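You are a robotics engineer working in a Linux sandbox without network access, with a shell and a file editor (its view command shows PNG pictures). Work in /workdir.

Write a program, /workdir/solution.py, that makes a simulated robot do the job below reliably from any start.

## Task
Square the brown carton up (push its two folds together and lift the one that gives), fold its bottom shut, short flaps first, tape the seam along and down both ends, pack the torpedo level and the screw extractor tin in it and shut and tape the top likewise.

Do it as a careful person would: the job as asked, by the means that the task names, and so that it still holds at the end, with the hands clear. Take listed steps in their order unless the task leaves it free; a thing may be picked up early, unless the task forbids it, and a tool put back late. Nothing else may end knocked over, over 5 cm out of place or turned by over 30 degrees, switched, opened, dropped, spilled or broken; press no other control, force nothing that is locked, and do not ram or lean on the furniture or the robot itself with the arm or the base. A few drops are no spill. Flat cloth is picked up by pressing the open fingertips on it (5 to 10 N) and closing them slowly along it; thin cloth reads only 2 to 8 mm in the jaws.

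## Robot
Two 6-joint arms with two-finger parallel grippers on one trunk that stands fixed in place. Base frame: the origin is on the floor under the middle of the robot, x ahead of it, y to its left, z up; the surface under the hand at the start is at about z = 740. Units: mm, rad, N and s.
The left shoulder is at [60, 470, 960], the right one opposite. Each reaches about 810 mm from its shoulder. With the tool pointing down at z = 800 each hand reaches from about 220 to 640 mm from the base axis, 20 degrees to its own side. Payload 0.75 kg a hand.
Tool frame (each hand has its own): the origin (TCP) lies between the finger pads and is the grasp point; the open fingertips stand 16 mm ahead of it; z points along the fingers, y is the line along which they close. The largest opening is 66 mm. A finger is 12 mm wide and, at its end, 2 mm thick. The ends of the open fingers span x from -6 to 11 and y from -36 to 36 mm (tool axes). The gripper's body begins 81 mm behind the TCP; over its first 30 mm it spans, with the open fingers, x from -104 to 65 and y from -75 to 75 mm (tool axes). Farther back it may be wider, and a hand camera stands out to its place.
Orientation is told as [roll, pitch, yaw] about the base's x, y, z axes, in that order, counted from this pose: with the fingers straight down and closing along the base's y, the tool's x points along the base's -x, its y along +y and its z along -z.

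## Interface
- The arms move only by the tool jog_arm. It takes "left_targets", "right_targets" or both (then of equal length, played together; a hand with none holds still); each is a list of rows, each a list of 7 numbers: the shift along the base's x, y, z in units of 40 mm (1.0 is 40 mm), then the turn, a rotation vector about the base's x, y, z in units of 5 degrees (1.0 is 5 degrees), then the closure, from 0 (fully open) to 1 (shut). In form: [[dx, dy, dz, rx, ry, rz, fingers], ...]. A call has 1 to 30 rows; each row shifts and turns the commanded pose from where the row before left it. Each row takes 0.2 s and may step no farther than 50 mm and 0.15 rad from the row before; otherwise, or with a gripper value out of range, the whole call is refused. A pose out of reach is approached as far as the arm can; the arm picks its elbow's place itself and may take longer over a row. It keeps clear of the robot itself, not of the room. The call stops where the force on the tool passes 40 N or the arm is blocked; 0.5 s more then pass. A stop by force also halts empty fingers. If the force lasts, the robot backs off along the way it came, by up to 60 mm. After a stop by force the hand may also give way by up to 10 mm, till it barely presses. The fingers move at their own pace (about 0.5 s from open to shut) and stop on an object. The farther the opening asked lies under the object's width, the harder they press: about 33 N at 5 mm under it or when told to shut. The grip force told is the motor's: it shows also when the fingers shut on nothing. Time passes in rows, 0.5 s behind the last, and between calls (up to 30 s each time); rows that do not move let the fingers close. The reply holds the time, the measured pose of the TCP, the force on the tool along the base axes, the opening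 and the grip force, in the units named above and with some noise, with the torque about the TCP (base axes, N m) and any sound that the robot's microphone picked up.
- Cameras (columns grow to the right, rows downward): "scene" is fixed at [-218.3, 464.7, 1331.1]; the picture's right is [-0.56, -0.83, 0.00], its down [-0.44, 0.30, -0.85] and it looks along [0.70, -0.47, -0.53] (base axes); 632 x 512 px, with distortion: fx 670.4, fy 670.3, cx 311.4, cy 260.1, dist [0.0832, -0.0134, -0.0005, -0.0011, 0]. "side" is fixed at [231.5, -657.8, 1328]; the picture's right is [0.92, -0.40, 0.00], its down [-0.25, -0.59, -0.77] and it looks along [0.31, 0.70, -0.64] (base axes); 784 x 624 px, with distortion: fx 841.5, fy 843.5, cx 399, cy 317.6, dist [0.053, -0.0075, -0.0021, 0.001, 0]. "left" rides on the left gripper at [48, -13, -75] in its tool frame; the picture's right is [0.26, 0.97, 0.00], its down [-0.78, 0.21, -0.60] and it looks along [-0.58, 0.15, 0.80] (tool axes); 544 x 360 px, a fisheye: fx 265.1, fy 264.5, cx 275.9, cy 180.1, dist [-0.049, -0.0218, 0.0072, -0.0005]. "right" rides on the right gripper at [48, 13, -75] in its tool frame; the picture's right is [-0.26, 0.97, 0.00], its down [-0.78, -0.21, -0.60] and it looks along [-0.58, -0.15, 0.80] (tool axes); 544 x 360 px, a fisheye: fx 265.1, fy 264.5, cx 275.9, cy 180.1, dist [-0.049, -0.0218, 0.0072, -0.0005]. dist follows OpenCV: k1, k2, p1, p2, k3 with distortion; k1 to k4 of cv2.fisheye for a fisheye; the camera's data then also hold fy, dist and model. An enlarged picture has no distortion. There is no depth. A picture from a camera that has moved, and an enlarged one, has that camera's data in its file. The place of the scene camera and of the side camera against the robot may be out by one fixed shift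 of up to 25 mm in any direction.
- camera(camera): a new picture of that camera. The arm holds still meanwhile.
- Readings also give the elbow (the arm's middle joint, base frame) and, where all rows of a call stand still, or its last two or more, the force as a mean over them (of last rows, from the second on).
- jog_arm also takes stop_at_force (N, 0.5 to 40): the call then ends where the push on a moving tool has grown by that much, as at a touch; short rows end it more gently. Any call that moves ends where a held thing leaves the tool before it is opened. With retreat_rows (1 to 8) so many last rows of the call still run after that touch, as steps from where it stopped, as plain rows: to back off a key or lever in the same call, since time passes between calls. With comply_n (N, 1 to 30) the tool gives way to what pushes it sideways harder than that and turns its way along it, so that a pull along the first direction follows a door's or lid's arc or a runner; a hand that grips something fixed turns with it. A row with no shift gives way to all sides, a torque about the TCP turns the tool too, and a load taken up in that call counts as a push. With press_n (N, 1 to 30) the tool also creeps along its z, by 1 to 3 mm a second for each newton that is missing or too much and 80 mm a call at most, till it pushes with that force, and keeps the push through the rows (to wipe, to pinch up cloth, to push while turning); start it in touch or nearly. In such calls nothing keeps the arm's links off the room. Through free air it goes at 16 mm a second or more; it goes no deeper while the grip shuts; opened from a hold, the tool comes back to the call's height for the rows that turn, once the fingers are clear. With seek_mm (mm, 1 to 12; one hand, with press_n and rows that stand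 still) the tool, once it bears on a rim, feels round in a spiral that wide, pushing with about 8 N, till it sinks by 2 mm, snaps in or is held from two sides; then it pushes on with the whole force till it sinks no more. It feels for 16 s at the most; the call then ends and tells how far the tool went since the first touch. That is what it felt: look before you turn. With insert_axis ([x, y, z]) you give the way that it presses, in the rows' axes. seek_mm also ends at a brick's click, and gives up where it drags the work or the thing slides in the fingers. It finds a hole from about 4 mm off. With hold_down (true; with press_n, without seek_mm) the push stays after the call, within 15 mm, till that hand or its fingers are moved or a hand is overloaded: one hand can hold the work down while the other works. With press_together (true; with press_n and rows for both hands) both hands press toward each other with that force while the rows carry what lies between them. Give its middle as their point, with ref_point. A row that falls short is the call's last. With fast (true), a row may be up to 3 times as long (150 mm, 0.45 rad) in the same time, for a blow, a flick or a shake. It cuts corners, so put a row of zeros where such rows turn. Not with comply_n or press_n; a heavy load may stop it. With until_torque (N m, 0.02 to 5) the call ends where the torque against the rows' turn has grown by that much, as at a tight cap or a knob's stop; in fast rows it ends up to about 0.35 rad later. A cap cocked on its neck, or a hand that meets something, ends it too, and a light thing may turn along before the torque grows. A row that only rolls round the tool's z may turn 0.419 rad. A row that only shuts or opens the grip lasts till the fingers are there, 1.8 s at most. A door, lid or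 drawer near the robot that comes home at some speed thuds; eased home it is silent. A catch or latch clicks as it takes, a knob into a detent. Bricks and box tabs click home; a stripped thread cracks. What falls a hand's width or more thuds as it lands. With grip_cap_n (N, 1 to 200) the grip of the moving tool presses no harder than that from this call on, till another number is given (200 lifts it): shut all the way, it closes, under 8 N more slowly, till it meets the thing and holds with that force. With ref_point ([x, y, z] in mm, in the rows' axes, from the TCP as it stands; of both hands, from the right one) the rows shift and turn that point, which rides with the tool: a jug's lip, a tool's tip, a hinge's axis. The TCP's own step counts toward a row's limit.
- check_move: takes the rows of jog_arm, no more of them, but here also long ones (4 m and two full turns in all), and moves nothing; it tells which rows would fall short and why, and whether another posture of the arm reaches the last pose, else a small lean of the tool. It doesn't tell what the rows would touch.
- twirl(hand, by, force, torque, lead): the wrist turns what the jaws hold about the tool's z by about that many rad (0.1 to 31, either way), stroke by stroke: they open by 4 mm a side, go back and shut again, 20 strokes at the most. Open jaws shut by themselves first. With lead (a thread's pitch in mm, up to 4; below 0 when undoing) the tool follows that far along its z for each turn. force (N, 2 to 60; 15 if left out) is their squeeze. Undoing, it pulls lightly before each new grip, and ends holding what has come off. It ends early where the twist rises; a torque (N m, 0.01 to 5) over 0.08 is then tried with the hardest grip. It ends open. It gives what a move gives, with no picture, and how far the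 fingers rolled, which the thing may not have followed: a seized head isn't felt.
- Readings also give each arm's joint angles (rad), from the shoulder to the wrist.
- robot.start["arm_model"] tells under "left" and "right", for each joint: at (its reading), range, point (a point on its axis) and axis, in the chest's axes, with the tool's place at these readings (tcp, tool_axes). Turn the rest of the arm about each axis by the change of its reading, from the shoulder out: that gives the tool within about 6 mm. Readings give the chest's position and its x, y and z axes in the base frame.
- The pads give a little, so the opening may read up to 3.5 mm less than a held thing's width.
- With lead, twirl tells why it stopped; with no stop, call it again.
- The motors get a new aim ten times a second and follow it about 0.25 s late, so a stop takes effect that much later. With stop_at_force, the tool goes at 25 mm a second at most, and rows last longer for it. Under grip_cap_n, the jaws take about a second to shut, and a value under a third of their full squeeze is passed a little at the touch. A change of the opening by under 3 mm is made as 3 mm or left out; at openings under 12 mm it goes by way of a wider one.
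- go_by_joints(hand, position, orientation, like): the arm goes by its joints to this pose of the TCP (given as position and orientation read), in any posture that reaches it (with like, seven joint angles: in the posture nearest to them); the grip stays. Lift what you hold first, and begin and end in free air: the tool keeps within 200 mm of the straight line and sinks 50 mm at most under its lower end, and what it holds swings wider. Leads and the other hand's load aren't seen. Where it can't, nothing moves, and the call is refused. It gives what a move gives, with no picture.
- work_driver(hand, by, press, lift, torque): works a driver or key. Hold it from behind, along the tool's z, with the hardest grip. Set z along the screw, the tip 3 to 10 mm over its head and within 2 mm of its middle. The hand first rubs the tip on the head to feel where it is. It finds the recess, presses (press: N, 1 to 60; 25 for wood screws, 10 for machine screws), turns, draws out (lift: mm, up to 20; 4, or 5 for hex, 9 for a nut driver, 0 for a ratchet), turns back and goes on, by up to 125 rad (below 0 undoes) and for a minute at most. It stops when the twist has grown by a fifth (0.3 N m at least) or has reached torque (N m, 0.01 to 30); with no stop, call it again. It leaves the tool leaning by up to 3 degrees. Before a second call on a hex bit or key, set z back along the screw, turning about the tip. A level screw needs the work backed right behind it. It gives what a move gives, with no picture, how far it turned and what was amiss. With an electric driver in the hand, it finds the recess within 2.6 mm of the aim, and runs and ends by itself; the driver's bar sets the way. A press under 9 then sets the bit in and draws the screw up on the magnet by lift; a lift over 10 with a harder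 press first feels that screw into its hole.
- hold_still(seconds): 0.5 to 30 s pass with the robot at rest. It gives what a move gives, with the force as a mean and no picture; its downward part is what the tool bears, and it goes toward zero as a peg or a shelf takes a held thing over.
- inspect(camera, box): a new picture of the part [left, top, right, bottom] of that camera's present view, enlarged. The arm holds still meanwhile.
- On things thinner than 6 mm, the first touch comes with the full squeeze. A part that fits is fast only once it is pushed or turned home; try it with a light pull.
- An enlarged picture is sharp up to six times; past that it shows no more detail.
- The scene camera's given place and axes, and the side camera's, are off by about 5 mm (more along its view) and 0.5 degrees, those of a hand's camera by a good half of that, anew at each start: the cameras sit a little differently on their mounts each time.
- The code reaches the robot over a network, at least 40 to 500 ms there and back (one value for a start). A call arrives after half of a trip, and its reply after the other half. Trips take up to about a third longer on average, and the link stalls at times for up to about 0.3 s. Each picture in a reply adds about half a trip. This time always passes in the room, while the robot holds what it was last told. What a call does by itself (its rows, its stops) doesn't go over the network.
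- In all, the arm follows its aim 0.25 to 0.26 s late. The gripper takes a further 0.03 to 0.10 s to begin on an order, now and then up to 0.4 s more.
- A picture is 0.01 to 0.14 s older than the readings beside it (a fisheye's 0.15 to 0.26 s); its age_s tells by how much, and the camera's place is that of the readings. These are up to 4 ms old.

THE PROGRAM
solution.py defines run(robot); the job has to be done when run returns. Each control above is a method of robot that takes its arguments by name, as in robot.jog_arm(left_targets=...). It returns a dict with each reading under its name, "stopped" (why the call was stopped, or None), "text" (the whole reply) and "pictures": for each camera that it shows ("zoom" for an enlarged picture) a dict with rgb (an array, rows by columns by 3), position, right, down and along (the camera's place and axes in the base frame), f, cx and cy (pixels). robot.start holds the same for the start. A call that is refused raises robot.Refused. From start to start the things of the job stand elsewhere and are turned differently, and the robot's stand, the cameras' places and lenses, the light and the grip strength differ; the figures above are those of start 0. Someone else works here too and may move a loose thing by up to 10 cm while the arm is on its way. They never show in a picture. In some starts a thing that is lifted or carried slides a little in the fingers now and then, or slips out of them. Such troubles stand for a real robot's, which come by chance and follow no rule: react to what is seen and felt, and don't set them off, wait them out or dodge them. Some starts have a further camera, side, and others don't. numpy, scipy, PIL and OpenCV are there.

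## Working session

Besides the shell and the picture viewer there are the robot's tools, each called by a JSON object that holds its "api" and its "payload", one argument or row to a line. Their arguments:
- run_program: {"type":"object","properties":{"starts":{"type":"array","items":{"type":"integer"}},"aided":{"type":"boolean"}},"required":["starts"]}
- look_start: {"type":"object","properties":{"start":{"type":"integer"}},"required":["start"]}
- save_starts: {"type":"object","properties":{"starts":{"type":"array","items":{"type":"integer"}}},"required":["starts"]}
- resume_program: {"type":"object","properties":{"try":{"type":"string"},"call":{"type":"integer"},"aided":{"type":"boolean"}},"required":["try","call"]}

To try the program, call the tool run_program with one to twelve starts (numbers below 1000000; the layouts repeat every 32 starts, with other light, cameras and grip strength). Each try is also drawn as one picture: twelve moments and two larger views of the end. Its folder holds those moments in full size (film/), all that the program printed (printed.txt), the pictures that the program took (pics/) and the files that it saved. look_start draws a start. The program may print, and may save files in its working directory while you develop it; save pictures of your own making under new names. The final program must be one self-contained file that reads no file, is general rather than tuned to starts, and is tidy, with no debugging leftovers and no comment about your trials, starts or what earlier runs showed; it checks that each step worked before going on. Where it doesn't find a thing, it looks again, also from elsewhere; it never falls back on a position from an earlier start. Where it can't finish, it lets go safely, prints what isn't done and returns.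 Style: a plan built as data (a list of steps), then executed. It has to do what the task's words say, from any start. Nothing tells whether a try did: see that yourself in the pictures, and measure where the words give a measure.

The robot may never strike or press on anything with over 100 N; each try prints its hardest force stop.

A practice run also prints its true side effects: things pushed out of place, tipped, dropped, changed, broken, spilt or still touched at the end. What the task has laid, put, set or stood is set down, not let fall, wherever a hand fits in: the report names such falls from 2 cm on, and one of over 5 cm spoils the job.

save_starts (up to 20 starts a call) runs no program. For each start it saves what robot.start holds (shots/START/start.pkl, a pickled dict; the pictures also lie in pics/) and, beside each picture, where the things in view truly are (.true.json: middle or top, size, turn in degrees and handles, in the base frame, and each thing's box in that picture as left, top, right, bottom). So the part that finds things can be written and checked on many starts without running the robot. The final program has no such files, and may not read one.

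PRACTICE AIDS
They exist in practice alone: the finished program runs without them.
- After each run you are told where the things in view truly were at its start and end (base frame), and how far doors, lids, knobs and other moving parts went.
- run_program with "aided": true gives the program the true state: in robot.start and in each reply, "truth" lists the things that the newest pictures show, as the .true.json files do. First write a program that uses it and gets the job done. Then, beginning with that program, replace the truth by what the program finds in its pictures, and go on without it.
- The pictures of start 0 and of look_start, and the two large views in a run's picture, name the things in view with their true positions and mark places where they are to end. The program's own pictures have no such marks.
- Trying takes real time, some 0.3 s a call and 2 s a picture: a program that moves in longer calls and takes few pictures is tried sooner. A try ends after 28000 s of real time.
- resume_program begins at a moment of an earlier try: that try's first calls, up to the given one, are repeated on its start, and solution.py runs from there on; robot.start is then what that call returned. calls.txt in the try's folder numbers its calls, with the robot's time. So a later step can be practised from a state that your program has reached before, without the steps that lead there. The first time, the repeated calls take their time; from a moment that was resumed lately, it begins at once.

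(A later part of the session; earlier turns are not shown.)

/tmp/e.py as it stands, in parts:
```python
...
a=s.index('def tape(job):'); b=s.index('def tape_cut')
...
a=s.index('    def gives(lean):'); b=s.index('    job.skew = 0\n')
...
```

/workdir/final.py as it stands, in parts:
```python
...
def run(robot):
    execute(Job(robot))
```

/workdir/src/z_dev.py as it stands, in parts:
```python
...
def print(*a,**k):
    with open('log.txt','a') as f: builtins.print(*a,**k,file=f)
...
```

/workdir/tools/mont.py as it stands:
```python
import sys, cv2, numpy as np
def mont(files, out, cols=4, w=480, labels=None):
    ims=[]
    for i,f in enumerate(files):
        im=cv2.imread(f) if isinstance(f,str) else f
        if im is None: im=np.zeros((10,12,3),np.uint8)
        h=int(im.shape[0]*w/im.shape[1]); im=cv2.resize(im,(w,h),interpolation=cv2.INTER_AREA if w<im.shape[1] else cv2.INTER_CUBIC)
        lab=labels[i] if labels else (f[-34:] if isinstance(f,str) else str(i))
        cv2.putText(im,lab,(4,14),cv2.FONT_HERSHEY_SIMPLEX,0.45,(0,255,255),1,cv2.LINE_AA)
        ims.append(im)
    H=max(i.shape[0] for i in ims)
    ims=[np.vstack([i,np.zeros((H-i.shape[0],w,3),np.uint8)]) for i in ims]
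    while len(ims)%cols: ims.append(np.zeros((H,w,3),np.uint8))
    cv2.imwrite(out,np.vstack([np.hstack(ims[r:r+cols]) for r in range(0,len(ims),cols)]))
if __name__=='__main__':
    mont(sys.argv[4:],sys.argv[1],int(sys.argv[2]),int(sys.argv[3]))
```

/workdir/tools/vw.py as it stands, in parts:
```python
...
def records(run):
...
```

```bash
cd /workdir && cat src/b_sight.py
```

```text
# ---------------------------------------------------------------- seeing


class View:
    """One picture of a hand's fisheye camera, with the camera's pose (columns: right, down, along, position)."""

    def __init__(self, picture, hand, joints):
        self.hand, self.joints = hand, joints
        self.rgb = np.asarray(picture["rgb"], np.float32)
        self.pose = np.eye(4)
        self.pose[:3] = np.column_stack([picture[key] for key in ("right", "down", "along", "position")])
        self.pose[:3, :3] = Rotation.from_matrix(self.pose[:3, :3]).as_matrix()
        self.mount = inv(links(hand, joints)[2]) @ self.pose
        self.focal = np.array([picture["f"], picture["fy"]])
        self.centre = np.array([picture["cx"], picture["cy"]])
        self.dist = np.asarray(picture["dist"], float)
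        smooth = cv2.GaussianBlur(self.rgb, (0, 0), 2)
        bright = smooth.min(axis=2)
        plain = (bright > 0.6 * np.percentile(bright, 95)) & (np.ptp(smooth, axis=2) < 0.3 * bright) & (smooth.max(axis=2) < 250)
        white = np.median(smooth[plain], axis=0) if plain.sum() > 500 else np.full(3, 170.0)
        self.rgb = self.rgb / white.astype(np.float32)
        smooth = cv2.GaussianBlur(self.rgb, (0, 0), 1)
        black = (smooth.max(axis=2) < 0.2) & (np.ptp(smooth, axis=2) < 0.07)
        black = cv2.morphologyEx(black.astype(np.uint8), cv2.MORPH_OPEN, np.ones((7, 7), np.uint8))
        self.hidden = cv2.dilate(black, np.ones((7, 7), np.uint8)).astype(np.float32)

    def corrected(self, errors):
        """Where the camera truly was, given the errors of the joints' readings and of its mount."""
        return nudged(links(self.hand, self.joints + np.radians(errors[:6]))[2] @ self.mount, errors[6:])

    def pixels(self, points, pose=None):
        pose = self.pose if pose is None else pose
        local = (np.asarray(points, float) - place(pose)) @ pose[:3, :3]
        radius = np.hypot(local[..., :1], local[..., 1:2]) + 1e-9
        angle = np.minimum(np.arctan2(radius, local[..., 2:]), 1.5)
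        return local[..., :2] / radius * angle * np.polyval([*self.dist[::-1], 1], angle ** 2) * self.focal + self.centre

    def covers(self, point):
        pixel = self.pixels(point)
        return (0 < pixel).all() and (pixel < self.rgb.shape[1::-1]).all() and norm((pixel - self.centre) / self.focal) < 0.97

    def rays(self, pixels):
        """Directions, in the camera's axes, in which the camera sees these pixels."""
        flat = (np.asarray(pixels, float) - self.centre) / self.focal
        angle = radius = np.linalg.norm(flat, axis=-1, keepdims=True) + 1e-9
        for _ in range(8):
            angle = radius / np.polyval([*self.dist[::-1], 1], angle ** 2)
        return np.concatenate([flat / radius * np.sin(angle), np.cos(angle)], axis=-1)

    def sample(self, image, pixels, outside=np.nan):
        values = map_coordinates(image, [pixels[..., 1].ravel(), pixels[..., 0].ravel()], order=1, cval=outside)
        return values.reshape(pixels.shape[:-1])

    def tint(self, colour):
        """A mix of the colours that is zero on everything grey."""
        mix = cv2.GaussianBlur(self.rgb @ np.asarray(colour.mix, np.float32), (0, 0), 0.7)
        return colour.most * np.tanh(mix / colour.most)

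    def mask(self, colour):
        """1 where the picture has this colour (a range of hues, least saturation), -1 where not, 0 on the robot."""
        hue, saturation, value = cv2.split(cv2.cvtColor(cv2.GaussianBlur(self.rgb, (0, 0), 0.8), cv2.COLOR_RGB2HSV))
        has = (np.abs(wrap(hue - colour.hue)) < colour.within) & (saturation > colour.saturation) & (value > 0.12)
        return np.where(has, 1.0, self.hidden - 1).astype(np.float32)


Colour = namedtuple("Colour", "hue within saturation mix most")
BROWN = Colour(31, 11, 0.3, (1, 0, -1), 1.0)
YELLOW = Colour(48, 9, 0.55, (-0.6, 1.6, -1), 0.25)
BLUE = Colour(222, 25, 0.35, (-1, 0, 1), 0.2)
RED = Colour(0, 13, 0.5, (1, 0, -1), 0.5)
ORANGE = Colour(28, 12, 0.7, (0.3, 0.7, -1), 0.4)
FINGER_CORNER = np.array([9.7, 0.0, 15.8])
CELL = 4.0  # of the map of the table
MAP = np.stack(np.meshgrid(np.arange(100, 860, CELL), np.arange(-860, 640, CELL), indexing="ij"), axis=-1)


def search(views, colour, size, height, yaws):
    """Where on the table a rectangle of this colour, size and height matches best: x, y, yaw and a score up to 1."""
    points = np.dstack([MAP, np.full(MAP.shape[:2], TABLE + height)])
    votes = np.array([view.sample(view.mask(colour), view.pixels(points), 0.0) for view in views])
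    votes = (votes.sum(axis=0) / np.maximum(np.abs(votes).sum(axis=0), 1)).astype(np.float32)
    span = np.arange(-(norm(size) / 2 + 24) // CELL, (norm(size) / 2 + 24) // CELL + 2) * CELL
    grid, best = np.stack(np.meshgrid(span, span, indexing="ij"), axis=-1), (0.0, 0.0, 0.0, -1.0)
    for yaw in yaws:
        beyond = (np.abs(grid @ rz(yaw)[:2, :2]) - np.array(size) / 2).max(axis=2)
        inside, around = beyond < 0, (beyond > 0) & (beyond < 24)
        scores = cv2.filter2D(votes, -1, (inside / inside.sum() - around / around.sum()) / 2, borderType=cv2.BORDER_CONSTANT)
        if scores.max() > best[3]:
            best = (*MAP[np.unravel_index(scores.argmax(), scores.shape)], yaw, float(scores.max()))
    return best


def mount_error(views):
    """How far a hand's camera sits from its told place, by the corners of the open fingertips in its pictures."""
    view, bright, rays = views[0], np.percentile([view.rgb.max(axis=2) for view in views], 70, axis=0), []
    for side in (-1, 1):
        origin = (view.pixels(FINGER_CORNER + [0, 33 * side, 0], view.mount) - 25).astype(int)
        patch = cv2.getRectSubPix(bright.astype(np.float32), (50, 50), tuple(origin + 24.5))
        patch = cv2.resize(patch, None, fx=6, fy=6, interpolation=cv2.INTER_CUBIC)
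        regions = cv2.connectedComponents((patch < 0.5 * np.percentile(patch, 75) + 0.05).astype(np.uint8))[1]
        finger = np.argwhere(regions == np.bincount(regions[regions > 0], minlength=2).argmax())[:, ::-1] / 6 - 5 / 12 + origin
        rays.append(view.mount[:3, :3] @ view.rays(finger[np.argmax(finger @ [-0.35 * side, -1])]))
    ranges = np.linalg.lstsq(np.column_stack([-rays[0], rays[1]]), [0, 66, 0], rcond=None)[0]
    error = (FINGER_CORNER - place(view.mount) - ranges @ rays / 2) @ view.mount[:3, :3]
    return error if norm(error) < 14 else np.zeros(3)


def pierced(eye, points, faces, short=0.0):
    """Whether the rays from the eye through the points meet a face; `short`: only that far in front of the point."""
    rays = points - eye
    normal = np.cross(faces[:, 2] - faces[:, 0], faces[:, 3] - faces[:, 1])
    depth = np.einsum("fk,fk->f", faces[:, 0] - eye, normal) / (rays @ normal.T + 1e-9)
    fans = np.cross(faces - eye, np.roll(faces, -1, axis=1) - eye)
    inside = (np.einsum("nk,fsk->nfs", rays, fans) <= 0).all(axis=2) & (depth > 0)
    if short:
        inside &= depth < 1 - short / np.linalg.norm(rays, axis=1, keepdims=True)
    return inside.any(axis=1)


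class Outline:
    """Points on the edges that a view shows of a shape (an array of four-cornered faces, turning left from outside)."""

    def __init__(self, view, faces, spacing=8.0):
        eye = place(view.pose)
        normal = np.cross(faces[:, 2] - faces[:, 0], faces[:, 3] - faces[:, 1])
        normal /= np.linalg.norm(normal, axis=1, keepdims=True)
        toward = eye - faces.mean(axis=1)
        front = np.einsum("fk,fk->f", toward, normal) > 0.03 * np.linalg.norm(toward, axis=1)
        sides = np.roll(faces, -1, axis=1) - faces
        counts = np.round(np.linalg.norm(sides, axis=2) / spacing).astype(int) * front[:, None]
        self.face, self.side = np.divmod(np.repeat(np.arange(counts.size), counts.ravel()), 4)
        self.part = np.concatenate([(np.arange(n) + 0.5) / max(n, 1) for n in counts.ravel()])[:, None]
        points, along = self.points(faces), sides[self.face, self.side]
        along /= np.linalg.norm(along, axis=1, keepdims=True)
        outward = np.cross(along, eye - points)
        outward *= np.linalg.norm(eye - points, axis=1, keepdims=True) / np.linalg.norm(outward, axis=1, keepdims=True) / view.focal[0]
        pixels = view.pixels(points)
        run = view.pixels(points + along) - pixels
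        self.across = np.column_stack([-run[:, 1], run[:, 0]]) / (np.linalg.norm(run, axis=1, keepdims=True) + 1e-9)
        self.free = ~(pierced(eye, points + 3 * outward, faces[front]) | pierced(eye, points + 6 * outward, faces[front]))
        keep = ~pierced(eye, points, faces[front], short=2.0) & (view.sample(view.hidden, pixels, 1.0) < 0.5)
        for name in ("face", "side", "part", "across", "free"):
            setattr(self, name, getattr(self, name)[keep])

    def points(self, faces):
        return faces[self.face, self.side] * (1 - self.part) + faces[self.face, (self.side + 1) % 4] * self.part


def find_edges(view, tint, pixels, across, free, reach):
    """For each point, how far along `across` the picture has its edge, and how clear that edge is (0 to 1)."""
    steps = np.arange(-reach - 1.5, reach + 2, 0.5)
    lines = pixels[:, None] + steps[:, None] * across[:, None]
    along = across[:, None, ::-1] * [1.5, -1.5]
    values = sum(view.sample(tint, lines + side * along) for side in (-1, 0, 1)) / 3
    values[view.sample(view.hidden, lines, 1.0) > 0.5] = np.nan
    drop = np.nan_to_num(values[:, :-4] - values[:, 4:])
    drop = np.where(free[:, None], drop, np.abs(drop))
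    steps = steps[2:-2]
    peaks = (drop[:, 1:-1] >= drop[:, :-2]) & (drop[:, 1:-1] >= drop[:, 2:]) & (drop[:, :-2] != 0) & (drop[:, 2:] != 0)
    best = 1 + np.argmax(peaks * drop[:, 1:-1] * np.exp(-(steps[1:-1] / (1.5 * reach)) ** 2), axis=1)
    rows = np.arange(len(best))
    before, top, after = (drop[rows, best + k] for k in (-1, 0, 1))
    offset = steps[best] + np.clip(0.25 * (after - before) / np.maximum(2 * top - before - after, 1e-6), -0.25, 0.25)
    return offset, np.clip((top - 0.02) / 0.05, 0, 1) * peaks[rows, best - 1]


def nudged(pose, change):
    """The pose shifted (mm) and turned (degrees) along its own axes."""
    return pose @ at(*change[:3]) @ turn(np.radians(change[3:]))


# `share` is the part of the outline that agrees with the pictures, `shares` the same by view, `count` its number of points.
Fit = namedtuple("Fit", "values share shares count")


def fit(views, shape, guess, spread, colour, cameras=None, loose=(1, 1, 1, 0.25, 0.25, 0.25), reaches=(20, 14, 9, 6, 4, 3, 3), inner=0.0):
    """Fit shape(values) to the edges in the views.

    `spread` tells how far each value may lie from the guess and `loose` the same for the six numbers of each
    camera's pose. cameras(values) gives these poses if they depend on the values. `inner` is the weight of the
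    edges that lie within the outline."""
    size = len(guess)
    prior = np.concatenate([guess, np.zeros(6 * len(views))])
    stiff = 1 / np.concatenate([spread, np.tile(loose, len(views))]) ** 2
    state, given = prior.copy(), [view.pose for view in views]
    cameras = cameras or (lambda values: given)
    tints = [view.tint(colour) for view in views]
    views = [copy(view) for view in views]
    for reach in reaches:
        faces, poses = shape(state[:size]), cameras(state[:size])
        others = [(shape(state[:size] + nudge), cameras(state[:size] + nudge)) for nudge in 0.01 * np.eye(size)]
        slopes, offsets, weights, frees = [], [], [], []
        for i, view in enumerate(views):
            own = slice(size + 6 * i, size + 6 * i + 6)
            view.pose = nudged(poses[i], state[own])
            outline = Outline(view, faces)
            points = outline.points(faces)
            pixels = view.pixels(points)
            play = inv(poses[i]) @ view.pose
            moved = [view.pixels(outline.points(other), other_poses[i] @ play) for other, other_poses in others]
            moved += [view.pixels(points, nudged(poses[i], state[own] + nudge)) for nudge in 0.01 * np.eye(6)]
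            slope = np.zeros((len(points), len(state)))
            slope[:, np.r_[:size, own]] = np.einsum("pnk,nk->np", np.array(moved) - pixels, outline.across) / 0.01
            offset, clear = find_edges(view, tints[i], pixels, outline.across, outline.free, reach)
            slopes.append(slope), offsets.append(offset), frees.append(outline.free)
            weights.append(clear * np.where(outline.free, 1.0, inner))
        slope, offset, weight, free = (np.concatenate(part) for part in (slopes, offsets, weights, frees))
        change = np.zeros(len(state))
        for scale in (reach, reach / 2, reach / 4, reach / 4):
            trust = weight / (1 + ((offset - slope @ change) / scale) ** 2) ** 2 / 4
            sureness = slope.T @ (slope * trust[:, None]) + np.diag(stiff)
            change = np.linalg.solve(sureness, slope.T @ (trust * offset) + stiff * (prior - state))
        state += change
    agree = np.split((np.abs(offset - slope @ change) < 1.5) & (weight > 0.3) & free, np.cumsum([len(f) for f in frees])[:-1])
    shares = np.array([part.sum() / max(f.sum(), 1) for part, f in zip(agree, frees)])
    count = sum(part.sum() for part in agree)
    return Fit(state[:size], count / max(free.sum(), 1), shares, int(count))


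def merit(found):
    return found.share * np.sqrt(found.count)


# ---------------------------------------------------------------- shapes

CARD = 3.7  # thickness
LENGTH, WIDTH, FLAP = 240.0, 170.0, 87.0
HINGE_LONG, HINGE_SHORT = 50.5, 46.8  # from the middle of the walls
LYING, ON_FLAPS, ON_BOTTOM = 0.0, 183.0, 100.0  # how the carton stands, by the height of its upper short flaps' hinges
FLAT = 88.0  # skew of the flat carton
UP, SHORT_DOWN, SHUT = (0, 0, 0, 0), (0, 90, 0, 74), (90, 90, 90, 90)  # angles of the near, right, far and left flap


def sheet(corner, along, up):
    """The two faces of a piece of card."""
    face = corner + np.array([0 * up, along, along + up, up])
    half = np.cross(along, up) / norm(along) / norm(up) * CARD / 2
    return [face + half, (face - half)[::-1]]


def carton_shape(pose, skew, upper, lower):
    """The carton about its middle, the walls along z."""
    end, side, up = WIDTH * np.array([cosd(skew), -sind(skew), 0]), np.array([0, LENGTH, 0]), np.array([0, 0, 1.0])
    corners = np.array([side, 0 * side, end, end + side]) - (end + side) / 2
    faces = []
    for i in range(4):
        run = corners[(i + 1) % 4] - corners[i]
        along = run / norm(run)
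        out = np.cross(along, up)
        corner, hinge, slot = corners[i] + out * CARD / 2, (HINGE_LONG, HINGE_SHORT)[i % 2], (0.0, 2.5)[i % 2]
        faces += sheet(corner - along * CARD / 2 - up * hinge, run + along * CARD, 2 * hinge * up)
        for sign, angle in ((1, upper[i]), (-1, lower[i])):
            faces += sheet(corner + along * slot + sign * hinge * up, run - 2 * along * slot, FLAP * (sign * up * cosd(angle) - out * sind(angle)))
    return carry(pose, faces)


def placed_carton(height, x, y, yaw, skew, *flaps):
    """The carton on the table: upright about x and y, or lying with the middle of its front wall there."""
    spot = at(x, y, TABLE) @ rz(yaw)
    if height == LYING:
        return carton_shape(spot @ at(0, -WIDTH / 2 * sind(skew), CARD + WIDTH / 2 * cosd(skew)) @ ry(-90), skew, UP, UP)
    return carton_shape(spot @ at(z=height - HINGE_SHORT), skew, flaps, SHUT if height == ON_BOTTOM else UP)


def prism(ring, low, high):
    """The faces of an upright prism over a convex ring of an even number of corners."""
    floor, roof = (np.column_stack([ring, np.full(len(ring), z)]) for z in (low, high))
    faces = [[floor[i - 1], floor[i], roof[i], roof[i - 1]] for i in range(len(ring))]
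    for i in range(len(ring) // 2 - 1):
        corners = [i, i + 1, -i - 2, -i - 1]
        faces += [roof[corners], floor[corners[::-1]]]
    return np.array(faces)


def oblong(length, width, cut=0.0):
    corners = np.array([[1, 1], [-1, 1], [-1, -1], [1, -1]]) * [length / 2, width / 2]
    if not cut:
        return corners
    return np.array([corner + cut * (other - corner) / norm(other - corner)
                     for i, corner in enumerate(corners) for other in (corners[i - 1], corners[i - 3])])


def disc(radius):
    return radius * np.column_stack([cosd(np.arange(0, 360, 22.5)), sind(np.arange(0, 360, 22.5))])


# `mark` is the length, width and height of the patch of colour by which a thing is first found.
Thing = namedtuple("Thing", "name hand colour mark length forms")
# One way in which a thing can lie: its shape, its width between the fingers, its frame as seen from the mark
# and by how much it has rolled out of its proper position.
Form = namedtuple("Form", "shape width origin roll", defaults=(0,))
Sighting = namedtuple("Sighting", "pose form")
TRAPEZOID = prism([[79.5, -18.5], [79.5, -5.5], [50, 18.5], [-50, 18.5], [-79.5, -5.5], [-79.5, -18.5]], -11, 11)
LEVEL = Thing("torpedo level", "left", YELLOW, (150, 30, 20), 159,
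              [Form(carry(at(z=18.5) @ rx(90), TRAPEZOID), 22, at()), Form(carry(at(z=11), TRAPEZOID), 37, at()),
               Form(carry(at(z=11), TRAPEZOID), 37, rz(180))])
TIN = Thing("screw extractor tin", "left", BLUE, (110, 56, 20), 110, [Form(prism(oblong(110, 52, 4), 0, 30), 52, at())])
# The gun's frame lies in its roller: x points from the handle to the roller, y to the side with the roll, z along the roller.
ROLLER, ROLL = disc(12), disc(54.5) + [-104, 59.3]
GUN_SHAPE = np.concatenate([prism(oblong(129, 22) + [-229.5, 32], -14, 14), prism(ROLL, -24, 24)])
TAPE_SHAPE = prism(np.where(((ROLLER - ROLL) * disc(1)).sum(axis=1, keepdims=True) > 0, ROLLER, ROLL), -24, 24)
GUN = Thing("tape gun", "right", RED, (130, 30, 35), 295,
            [Form(carry(at(0, 32, z) @ rx(roll) @ at(0, -32), GUN_SHAPE), width, rz(angle) @ at(229.5, -32), roll)
             for roll, z, width in ((0, 29, 22), (90, 32, 28), (180, 24, 22)) for angle in (0, 180)])


def refine(views, thing, rough):
    """A sighting fitted to the views, and that fit."""
    def pose(values):
        return rough.pose @ at(*values[:2]) @ rz(values[2])

    found = fit(views, lambda values: carry(pose(values), rough.form.shape), np.zeros(3), [20, 20, 10], thing.colour)
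    return Sighting(pose(found.values), rough.form), found


def find(views, thing):
    """Where and how a thing lies on the table, or None if the views don't show it."""
    x, y, yaw, score = search(views, thing.colour, thing.mark[:2], thing.mark[2], range(-90, 90, 6))
    best, most = None, 0
    for form in thing.forms if score > 0.25 else ():
        sighting, found = refine(views, thing, Sighting(at(x, y, TABLE) @ rz(yaw) @ form.origin, form))
        worth = found.count * np.sqrt(found.share) * (1.1 if form is thing.forms[0] else 1)
        whole = any(view.covers(carry(sighting.pose, form.shape).mean(axis=(0, 1))) for view in views)
        if whole and found.share > 0.4 and found.count > max(15, thing.length / 9) and worth > most:
            best, most = sighting, worth
    return best


def rummage(views, shape, guess):
    """The guess (x, y, yaw and more) moved to where the most corners of the shape look brown."""
    corners = shape([0, 0, 0, *guess[3:]]).reshape(-1, 3)
    corners += 0.08 * (corners.mean(axis=0) - corners)
    spots = np.array(list(product(np.arange(-135, 136, 15) + guess[0], np.arange(-135, 136, 15) + guess[1], [0])))
    yaws, masks = np.arange(-48, 49, 8) + guess[2], [view.mask(BROWN) for view in views]
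    scores = np.array([sum(view.sample(mask, view.pixels(carry(rz(yaw), corners) + spots[:, None]), 0.0).sum(axis=1)
                           for view, mask in zip(views, masks)) for yaw in yaws])
    turned, spot = np.unravel_index(scores.argmax(), scores.shape)
    return [*spots[spot, :2], yaws[turned], *guess[3:]]
```

```bash
cd /workdir && cat src/z_dev.py; ls tools
```

```text
# ================= dev only
import builtins, time, pickle, base64, sys, traceback
from scipy.optimize import least_squares
np.set_printoptions(precision=2, suppress=True, linewidth=200)
def print(*a,**k):
    with open('log.txt','a') as f: builtins.print(*a,**k,file=f)
def I(v): return '('+' '.join('%d'%round(x) for x in v)+')'
STEPFUNS={f.__name__ for s in PLAN for f in (s.do,s.worked)}|{'take','bring','put_back','release','clamp','gun_in_hand','set_down','tip_gun_over','turn_gun_over','drag'}
def where():
    f=sys._getframe(2); o=[]
    while f:
        if f.f_code.co_name in STEPFUNS: o.append('%s:%d'%(f.f_code.co_name,f.f_lineno-f.f_code.co_firstlineno))
        f=f.f_back
    return '/'.join(o[::-1])
def flat_truth(T):
    L=[(n,q) for n,q in (('front bottom flap',(-93.5,0)),('front top flap',(93.5,0)),('back bottom flap',(-93.5,-169.9)),('back top flap',(93.5,-169.9)),('brown carton',(0,0)),('back wall',(0,-169.9)),('left wall',(0,35.1)),('right wall',(0,-205)),('left top flap',(89.8,35.1)),('left bottom flap',(-89.8,35.1)),('right top flap',(89.8,-205)),('right bottom flap',(-89.8,-205))) if n in T]
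    P=np.array([T[n]['centre'][:2] for n,q in L]); Q=np.array([q for n,q in L])
    return least_squares(lambda p:(Q@rz(p[2])[:2,:2].T+p[:2]-P).ravel(),[400,-100,0]).x
THINGS={T.name:T for T in (LEVEL,TIN,GUN)}
KEEP=('aim','lead','push','grip','point','errors','carton','height','skew','flaps','gun_place','mem','index','cams','heard','tapings','clamping')
class Proxy:
    def __init__(s,r): s.r=r; s.start=r.start; s.Refused=r.Refused; s.calls=CALL
    def jog_arm(s,**k): s.calls+=1; return s.r.jog_arm(**k)
    def camera(s,**k): s.calls+=1; s.last=s.r.camera(**k); return s.last
class Dev(Job):
    def __init__(s,robot):
        super().__init__(Proxy(robot)); s.t0=time.time(); s.T={}; s.ALL={}; s.mem=np.eye(4); s.index=0; s.warn={}; s.cams=list(robot.start.get('pictures',[])); s.aided='truth' in robot.start; s.last=None; s.troubles=0
        if STATE: s.restore(pickle.loads(base64.b64decode(STATE)))
    def restore(s,d):
        s.__dict__.update(d); s.things={n:t and Sighting(t[0],THINGS[n].forms[t[1]]) for n,t in s.things.items()}; s.load={h:l and Load(THINGS[l[0]],l[1]) for h,l in s.load.items()}
    def state(s):
        d={k:v for k,v in s.__dict__.items() if k in KEEP}
        d['things']={n:t and (t.pose,[i for i,f in enumerate(THINGS[n].forms) if f is t.form][0]) for n,t in s.things.items()}; d['load']={h:l and (l.thing.name,l.taken_at) for h,l in s.load.items()}
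        return d
    def dump(s):
        with open('state.txt','a') as f: f.write('%d %s\n'%(s.robot.calls,base64.b64encode(pickle.dumps(s.state())).decode()))
    def rows(s,h,beats):
        Q=np.array([joints_for(h,p,s.joints(h)[4]) for p in [s.aim[h]]+[b[0] for b in beats]]); far=max(stretch(h,b[0]) for b in beats)-REACH
        if far>2: s.warn[h+' beyond']=round(far)
        q=min(Q,key=slack)
        if slack(q)<0.03: s.warn[h+' limit']=I(np.degrees(q))
        if np.abs(np.diff(Q,axis=0)).max()>0.5: s.warn[h+' jump']=I(np.degrees(Q[0]))+I(np.degrees(Q[-1]))
        return super().rows(h,beats)
    def move(s,paths,**kw):
        w=where()
        try: super().move(paths,**kw)
        finally:
            o='m %s #%d'%(w,s.robot.calls)
            for h,p in paths.items():
                d,r=between(p[-1] if isinstance(p,list) else p,s.pose(h))
                o+=' | %s%s e%s%s F%s w%.0f'%(h[0],I(place(s.pose(h))),I(d),I(np.degrees(r)) if norm(r)>0.05 else '',I(s.reply[h+'_force']),s.width(h))
            ex=[l for l in s.reply['text'].split('\n') if l and not l.startswith(('time_s','left_','right_','chest','left joints','right joints','stops so far'))]
            print(o+''.join(' TEXT '+l[:110] for l in ex)+(' WARN %s'%s.warn if s.warn else '')); s.warn={}
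        if s.aided and any(n in w for n in LOOK): s.outside()
    def truth(s,r): s.T={t['name'].replace('brown carton ','').replace('red ',''):t for t in r.get('truth',[])}; s.ALL.update(s.T)
    def outside(s,c='side'):
        r=s.robot.camera(camera=c if c in s.cams else 'scene'); s.truth(r); s.st()
    def view(s,h):
        v=super().view(h); s.truth(s.robot.last)
        with open('views.pkl','ab') as f: pickle.dump(dict(call=s.robot.calls,where=where(),hand=h,pic={k:x for k,x in s.robot.last['pictures'][h].items() if k!='rgb'},joints=v.joints,state=s.state(),T=s.T,poses={k:s.pose(k) for k in HANDS}),f)
        return v
    def true_carton(s):
        T=s.T
        if s.height==LYING:
            if s.skew>80 and 'back wall' in T: p=flat_truth(T); return s.mem@at(*p[:2],TABLE)@rz(p[2])
            if 'brown carton' in T: c=T['brown carton']; return s.mem@at(*c['centre'][:2],TABLE)@rz(c['yaw']+90)
        elif 'left wall' in T and 'right wall' in T:
            l=np.array(T['left wall']['centre']); r=np.array(T['right wall']['centre']); d=(l-r)*np.sign((l-r)@s.carton[:3,1])
            return s.mem@at(*((l+r)/2)[:2],TABLE)@rz(np.degrees(np.arctan2(-d[0],d[1])))
    def true_gun(s):
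        g=s.T.get('tape gun')
        if not g or not s.load['right']: return None
        c=carry(s.mem,g['centre']); d=carry(s.mem,g['handles'][0])-c; N=s.pose('right')@inv(on_handle(50))
        def pose(r): P=turn(r)@N; P[:3,3]=c-P[:3,:3]@[-141.5,50.5,0]; return P
        def res(r): P=pose(r); return [*(P[:3,:3]@[-93.9,-17.7,0]-d),np.degrees(np.arccos(P[2,2]))-g['tilt'],*(r*5)]
        return pose(least_squares(res,np.zeros(3)).x)
    def st(s):
        T=s.T
        if not T or s.carton is None: return
        P=s.true_carton(); w=T.get('left wall') or T.get('right wall'); c=T.get('brown carton')
        o='   true '+('%s %.0f'%(I(place(P)[:2]),heading(P)) if P is not None else '?')+(' z%d tilt %d'%(c['centre'][2],c['tilt']) if c else '')+' wall %s'%(w and round(w['now']))
        for e in ('bottom','top'): o+=' %s '%e+' '.join('%d'%round(T[f'{n} {e} flap']['now']) if f'{n} {e} flap' in T else '?' for n in ('left','right','front','back'))
        G=s.true_gun()
        if G is not None and G[2,3]>800:
            D=inv(s.pose('right')@inv(on_handle(50)))@G; Q=inv((s.carton if P is None else P)@at(z=s.height+6))@G
            o+=' | inhand %s%s roller %s lean %.0f side %.0f steer %.0f'%(I(place(D)),I(np.degrees(between(np.eye(4),D)[1])),I(place(Q)),np.degrees(np.arctan2(-Q[1,0],-Q[2,0])),np.degrees(np.arcsin(-Q[2,2])),np.degrees(np.arcsin(Q[1,2])))
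        print(o+' #%d'%s.robot.calls)
    def see_carton(s,views):
        FITS.clear(); ok=super().see_carton(views); f=max(FITS,key=merit)
        print('  see %s %s share %.2f %s n %d%s'%(where(),I(f.values),f.share,f.shares,f.count,' RUMMAGED %.2f'%FITS[0].share if len(FITS)>1 else '')); s.st(); return ok
FITS=[]; _fit=fit; _find=find; _refine=refine; _inhand=gun_in_hand; JOB=None
def fit(*a,**k):
    f=_fit(*a,**k); FITS.append(f)
    if len(f.values)>20: print('  cal %s share %.2f min %.2f'%(f.values[:3],f.share,f.shares.min()))
    return f
def versus(thing,got):
    t=JOB.T.get(thing.name)
    if got is None or t is None: return 'found %s in view %s'%(got is not None,t is not None)
    D=inv(JOB.mem@at(*t['centre'][:2],TABLE)@rz(t['yaw'])@(at(141.5,-50.5) if thing is GUN else at()))@got.pose
    return 'err %s %.1f tilt %s'%(I(place(D)[:2]),wrap(heading(D),180),t['tilt'])
def find(views,thing):
    if len(views)>2 and JOB.ALL: p=flat_truth(JOB.ALL); JOB.mem=JOB.carton@inv(at(*p[:2],TABLE)@rz(p[2])); JOB.T=JOB.ALL
    FITS.clear(); got=_find(views,thing)
    print('  find',thing.name[-5:],got and '%s %.0f w%d'%(I(place(got.pose)[:2]),heading(got.pose),got.form.width),['%.2f/%d'%(f.share,f.count) for f in FITS],versus(thing,got)); return got
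def refine(views,thing,rough):
    got,f=_refine(views,thing,rough)
    if sys._getframe(1).f_code.co_name=='take': print('  again',thing.name[-5:],I(f.values),'%.2f/%d'%(f.share,f.count),versus(thing,got))
    return got,f
def gun_in_hand(job):
    FITS.clear(); held=_inhand(job); f=max(FITS,key=merit); D=on_handle(50)@inv(held)
    print('  gun %s %.2f/%d -> inhand %s%s'%(I(f.values),f.share,f.count,I(place(D)),I(np.degrees(between(np.eye(4),D)[1])))); job.st(); return held
_shows=tape_shows
def tape_shows(view,rim,strip):
    r=_shows(view,rim,strip); print('  tape',view.hand,''.join('#' if x else '.' for x in r)); return r
class Halt(BaseException): pass
def traced(i,step):
    def do(job,*a):
        job.index=i; job.dump()
        if i>=STOP: raise Halt
        print('STEP %d %s t=%.0f/%.0f'%(i,step.what,job.reply['time_s'],time.time()-job.t0)); return watch(step.do,job,a)
    def worked(job,*a):
        ok=watch(step.worked,job,a)
        if not ok: job.troubles+=1; print('CHECK FAILED')
        if job.aided and (not ok or i in PEEK): job.outside()
        if job.troubles>MAXTROUBLE: raise Halt
        return ok
    def watch(f,job,a):
        try: return f(job,*a)
        except Trouble as e:
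            job.troubles+=1; print('TROUBLE',str(e)[:120]); job.outside()
            if job.troubles>MAXTROUBLE: raise Halt
            raise
    return step._replace(do=do,worked=worked)
def run(robot):
    global JOB
    JOB=Dev(robot); PLAN[:]=[traced(i,s) for i,s in enumerate(PLAN)]
    try: execute(JOB,JOB.index)
    except Halt: print('HALT')
    except Exception: print('CRASH',traceback.format_exc()[-900:])
    print('END t=%.0f/%.0f troubles %d'%(JOB.reply['time_s'],time.time()-JOB.t0,JOB.troubles))
ctx.sh
ears.py
fake.py
forces.py
gunfind.py
kin.py
lay.py
mont.py
names.py
sub.py
tapecheck.py
tl.sh
tl2.sh
tx.py
u.py
v.py
vw.py
```

```bash
cd /workdir && sed -n '/STEP 2/,$p' runs/087_start11/log.txt | grep -vE '^   true' | cut -c1-200 | head -70; ls runs/087_start11 runs/087_start11/film
```

```text
STEP 2 put the tin aside t=66/89
m park:5/take:8 #37 | l(533 164 891) e(-1 1 -3) F(-19 13 -2) w66
  find r tin (532 162) 58 w52 ['0.95/35'] err (-1 2) -0.2 tilt 0
m park:5/take:14 #39 | l(530 166 813) e(-3 4 -1) F(3 -2 6) w66
m park:5/take:15 #40 | l(533 162 815) e(1 0 1) F(-16 11 2) w66
  again r tin (0 0 0) 0.00/0 err (-20 98) 8.8 tilt 0
m park:5/take:8 #42 | l(535 159 886) e(3 -3 -8) F(0 1 -7) w66
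  find r tin (619 113) 49 w52 ['0.85/28'] err (0 0) 0.0 tilt 0
m park:5/take:12 #44 | l(536 159 903) e(1 -1 3) F(0 1 -6) w66
m park:5/take:8 #45 | l(582 142 885) e(-5 2 -8) F(18 -11 -3) w66
  find r tin (619 112) 49 w52 ['0.93/50'] err (0 0) 0.4 tilt 0
m park:5/take:14 #47 | l(607 120 828) e(-1 -1 9) F(-16 10 3) w66
m park:5/take:15 #48 | l(609 120 821) e(1 -2 1) F(-18 9 1) w66
  again r tin (0 1 -1) 0.81/46 err (0 1) -0.1 tilt 0
m park:5/take:20 #50 | l(619 114 773) e(0 2 0) F(-18 12 4) w66
m park:5/take:23 #51 | l(621 112 777) e(2 -3 3) F(-4 3 3) w0
TROUBLE the fingers missed the screw extractor tin
Trouble in the step 'put the tin aside': the fingers missed the screw extractor tin
m let_go:10 #53 | l(607 125 804) e(-3 4 -14) F(19 -11 -6) w66 | r(474 -598 971) e(1 -1 0) F(2 1 -7) w66
m let_go:14 #54 | l(602 129 1017) e(-5 4 -3) F(0 0 -6) w66 WARN {'left beyond': 17}
m let_go:14 #55 | r(475 -599 1020) e(1 0 0) F(1 1 -6) w66
m let_go:19 #56 | l(377 330 1056) e(-3 0 16) F(11 -7 3) w66
m let_go:19 #57 | r(379 -329 1044) e(-1 1 4) F(13 5 2) w66
STEP 2 put the tin aside t=101/128
m park:5/take:8 #58 | l(583 146 886) e(-3 6 -7) F(-15 9 0) w66
  find r tin (656 82) 50 w52 ['0.80/36'] err (0 -1) 0.7 tilt 0
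m park:5/take:12 #60 | l(585 144 895) e(1 -2 -5) F(-2 2 -6) w66
m park:5 #61 | r(380 -331 1041) e(0 -1 1) F(11 5 4) w66
m park:5/drag:13 #62 | l(599 118 909) e(-2 0 -6)(0 3 -1) F(15 -8 -2) w66
  find r tin None ['0.84/26'] found False in view True
m park:5/drag:14 #64 | l(604 114 1042) e(4 -4 2) F(1 0 -6) w66
m park:5/drag:14 #65 | l(379 332 1055) e(-1 2 15) F(12 -5 2) w66
  find r tin None ['0.00/0'] found False in view True
m park:5/drag:14 #67 | l(381 169 1038) e(1 -1 -2) F(-14 12 -8) w66
  find r tin (658 83) 49 w52 ['0.85/58'] err (2 -2) 0.2 tilt 0
m park:5/drag:18 #69 | l(641 93 840) e(-7 4 -11) F(-3 1 4) w0
m park:5/drag:19 #70 | l(651 87 789) e(3 -2 9) F(-13 8 9) w0
m park:5/drag:20 #71 | l(650 85 789) e(2 -4 9) F(-3 2 12) w0
m park:5/drag:20 #72 | l(651 86 788) e(3 -3 8) F(9 -6 19) w0
m park:5/drag:21 #73 | l(507 265 767) e(-13 5 -19)(1 3 0) F(15 -7 -6) w0
m park:5/drag:23 #74 | l(525 259 899) e(5 -1 3) F(0 1 -7) w0
m park:5/take:8 #75 | l(515 259 897) e(-5 -1 3) F(4 -1 -2) w66
  find r tin None ['0.49/18'] found False in view True
m park:5/take:10 #77 | l(521 256 1043) e(6 -3 3) F(-18 9 -8) w66
m park:5/take:10 #78 | l(382 332 1044) e(2 2 4) F(13 -6 2) w66
  find r tin None ['0.00/0'] found False in view True
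m park:5/take:10 #80 | l(380 170 1040) e(0 0 0) F(-14 12 -7) w66
  find r tin (658 82) 49 w52 ['0.84/58'] err (1 -2) 0.3 tilt 0
m park:5 #82 | r(378 -331 1043) e(-2 -1 3) F(0 1 -1) w66
m park:5/drag:13 #83 | l(597 120 906) e(-6 2 -9) F(2 -2 4) w66
  find r tin None ['0.77/24'] found False in view True
m park:5/drag:14 #85 | l(605 116 1033) e(8 -4 -7) F(0 -1 -6) w66
m park:5/drag:14 #86 | l(379 331 1056) e(-1 1 16) F(12 -4 3) w66
  find r tin None ['0.00/0'] found False in view True
m park:5/drag:14 #88 | l(380 170 1039) e(0 0 -1) F(-14 12 -7) w66
  find r tin (658 83) 49 w52 ['0.85/56'] err (2 -2) 0.4 tilt 0
m park:5/drag:18 #90 | l(640 93 839) e(-8 3 -11) F(-2 0 4) w0
m park:5/drag:19 #91 | l(650 89 789) e(2 -1 9) F(-13 9 9) w0
m park:5/drag:20 #92 | l(651 88 789) e(3 -1 9) F(6 -3 11) w0
m park:5/drag:20 #93 | l(650 88 788) e(2 -1 8) F(15 -8 19) w0
m park:5/drag:21 #94 | l(506 265 765) e(-14 5 -21)(1 3 0) F(15 -7 -6) w0
m park:5/drag:23 #95 | l(526 259 898) e(6 -1 2) F(3 0 -6) w0
m park:5/take:8 #96 | l(515 259 896) e(-5 -1 2) F(11 -4 -1) w66
  find r tin None ['0.51/18'] found False in view True
m park:5/take:10 #98 | l(522 255 1043) e(7 -4 3) F(-19 7 -8) w66
m park:5/take:10 #99 | l(380 334 1044) e(0 4 4) F(14 -4 3) w66
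  find r tin None ['0.00/0'] found False in view True
m park:5/take:10 #101 | l(382 169 1041) e(2 -1 1) F(-15 11 -7) w66
  find r tin (658 83) 49 w52 ['0.86/57'] err (2 -2) 0.3 tilt 0
m park:5 #103 | r(383 -328 1039) e(3 2 -1) F(-10 -5 -6) w66
runs/087_start11:
calls.txt
film
film.png
log.txt
pics
printed.txt
solution.py
state.txt
views.pkl

runs/087_start11/film:
00_0s.png
01_48s.png
02_76s.png
03_112s.png
04_147s.png
05_210s.png
06_262s.png
07_367s.png
08_456s.png
09_631s.png
10_745s.png
11_829s.png
```

View /workdir/runs/087_start11/film.png

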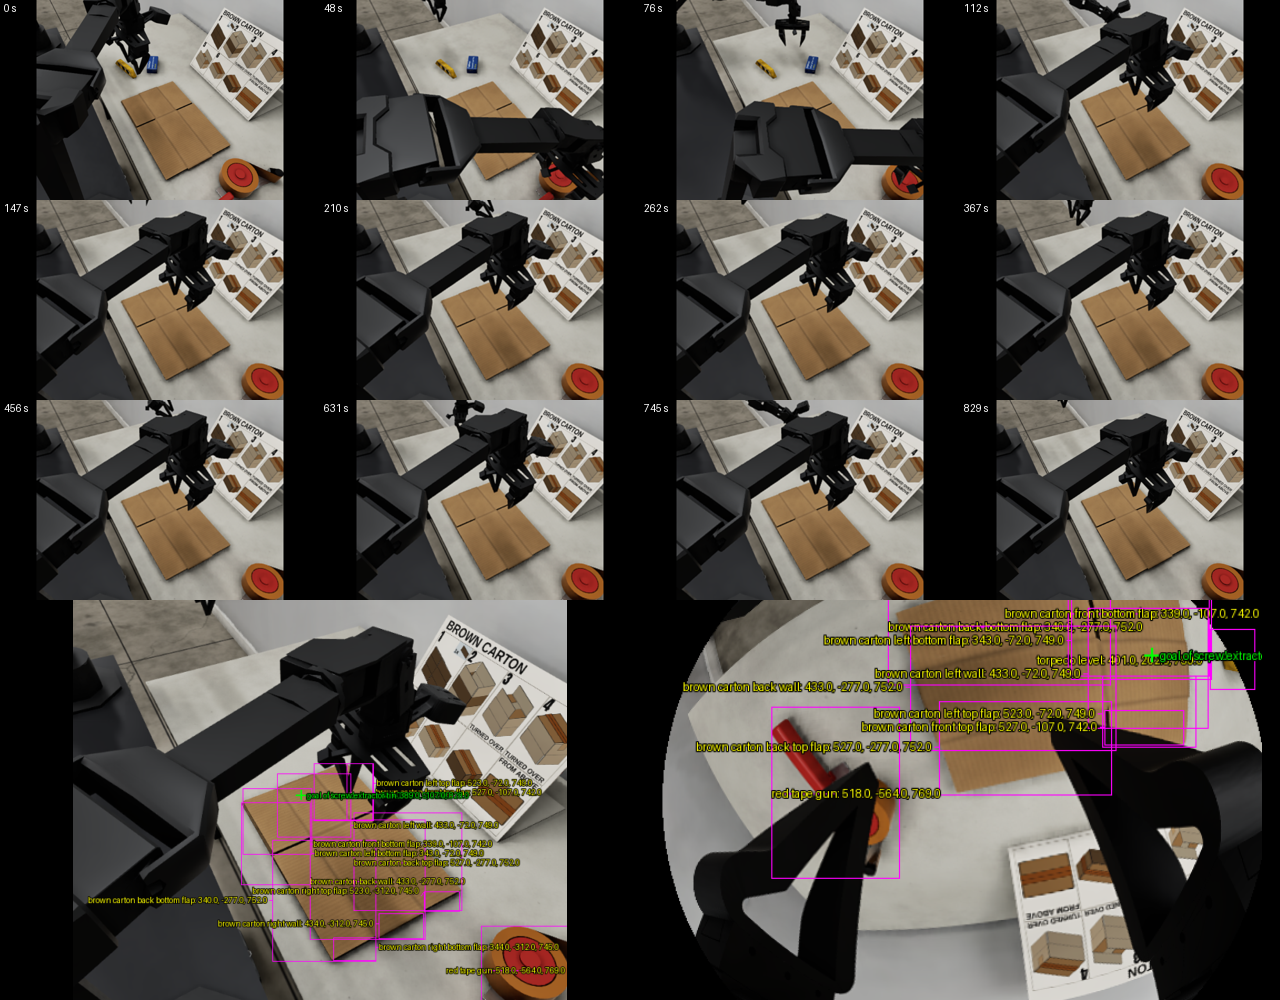

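```bash
cd /workdir && cat runs/087_start11/printed.txt | cut -c1-250; sed -n 44,54p runs/087_start11/calls.txt | cut -c1-260; ls runs/087_start11/pics | head -5; ls runs/087_start11/pics | wc -l; cat tools/vw.py
```

```text
44 77.8 s jog_arm
45 80.2 s jog_arm
46 80.6 s camera
47 82.7 s jog_arm
48 84.0 s jog_arm
49 84.3 s camera
50 86.6 s jog_arm
51 88.5 s jog_arm
52 88.8 s camera
53 91.1 s jog_arm
54 93.7 s jog_arm
000_left.json
000_left.png
000_right.json
000_right.png
000_scene.json
236
import pickle,glob,os,re,numpy as np,cv2
def records(run):
    d=sorted(glob.glob(f'/workdir/runs/{run}*'))[-1]; R=[]
    with open(d+'/views.pkl','rb') as f:
        while True:
            try: R.append(pickle.load(f))
            except EOFError: break
    P=sorted((p for p in glob.glob(d+'/pics/*.png') if re.search(r'_(left|right)\.png',p)),key=lambda p:int(os.path.basename(p).split('_')[0]))[-len(R):]
    for r,p in zip(R,P):
        assert r['hand'] in p,(r['call'],p); r['file']=p
    return R
def view(r,G):
    v=G['View']({**r['pic'],'rgb':cv2.imread(r['file'])[...,::-1]},r['hand'],r['joints']); v.pose=v.corrected(r['state']['errors'][r['hand']]); return v
def load():
    G={}; exec(open('/workdir/final.py').read(),G); return G
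if __name__=='__main__':
    import sys
    for r in records(sys.argv[1]):
        if re.search(sys.argv[2],r['where']): print(r['file'] if len(sys.argv)<4 else (r['call'],r['where'],r['file']))
```

```bash
cd /workdir && python3 tools/vw.py 087_start11 'park' v | head -9; python3 - <<'E'
import sys; sys.path.insert(0,'tools')
import vw
R=[r for r in vw.records('087_start11') if 'park' in r['where']][:9]
for r in R: print(r['call'],{k:(v['centre'],v['yaw'],v.get('tilt')) for k,v in r['T'].items() if 'tin' in k or 'leaf' in k or 'instr' in k or 'sheet' in k})
import subprocess
subprocess.run(['python3','tools/mont.py','view/a.png','3','544']+[r['file'] for r in R[2:8]])
print(R[0]['T'].keys())
E
```

```text
(38, 'park:5/take:10', '/workdir/runs/087_start11/pics/047_left.png')
(41, 'park:5/take:16', '/workdir/runs/087_start11/pics/050_left.png')
(43, 'park:5/take:10', '/workdir/runs/087_start11/pics/053_left.png')
(46, 'park:5/take:10', '/workdir/runs/087_start11/pics/056_left.png')
(49, 'park:5/take:16', '/workdir/runs/087_start11/pics/060_left.png')
(59, 'park:5/take:10', '/workdir/runs/087_start11/pics/073_left.png')
(63, 'park:5/drag:14', '/workdir/runs/087_start11/pics/078_left.png')
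(66, 'park:5/drag:14', '/workdir/runs/087_start11/pics/082_left.png')
(68, 'park:5/drag:14', '/workdir/runs/087_start11/pics/085_left.png')
38 {'screw extractor tin': ([536.0, 162.0, 755.0], 58.0, 0)}
41 {'screw extractor tin': ([621.0, 113.0, 755.0], 49.0, 0)}
43 {'screw extractor tin': ([621.0, 113.0, 755.0], 49.0, 0)}
46 {'screw extractor tin': ([621.0, 113.0, 755.0], 49.0, 0), 'leaflet': ([809.0, -130.0, 873.0], -90.0, 0)}
49 {'screw extractor tin': ([621.0, 113.0, 755.0], 49.0, 0), 'leaflet': ([809.0, -130.0, 873.0], -90.0, 0)}
59 {'screw extractor tin': ([658.0, 83.0, 755.0], 49.0, 0), 'leaflet': ([809.0, -130.0, 873.0], -90.0, 0)}
63 {'screw extractor tin': ([658.0, 83.0, 755.0], 49.0, 0), 'leaflet': ([809.0, -130.0, 873.0], -90.0, 0)}
66 {'screw extractor tin': ([658.0, 83.0, 755.0], 49.0, 0)}
68 {'screw extractor tin': ([658.0, 83.0, 755.0], 49.0, 0)}
dict_keys(['brown carton', 'torpedo level', 'inside', 'screw extractor tin', 'tape gun', 'left top flap', 'left wall', 'front top flap', 'right wall', 'left bottom flap', 'right top flap', 'right bottom flap', 'back wall', 'back top flap', 'front bottom flap', 'back bottom flap'])
```

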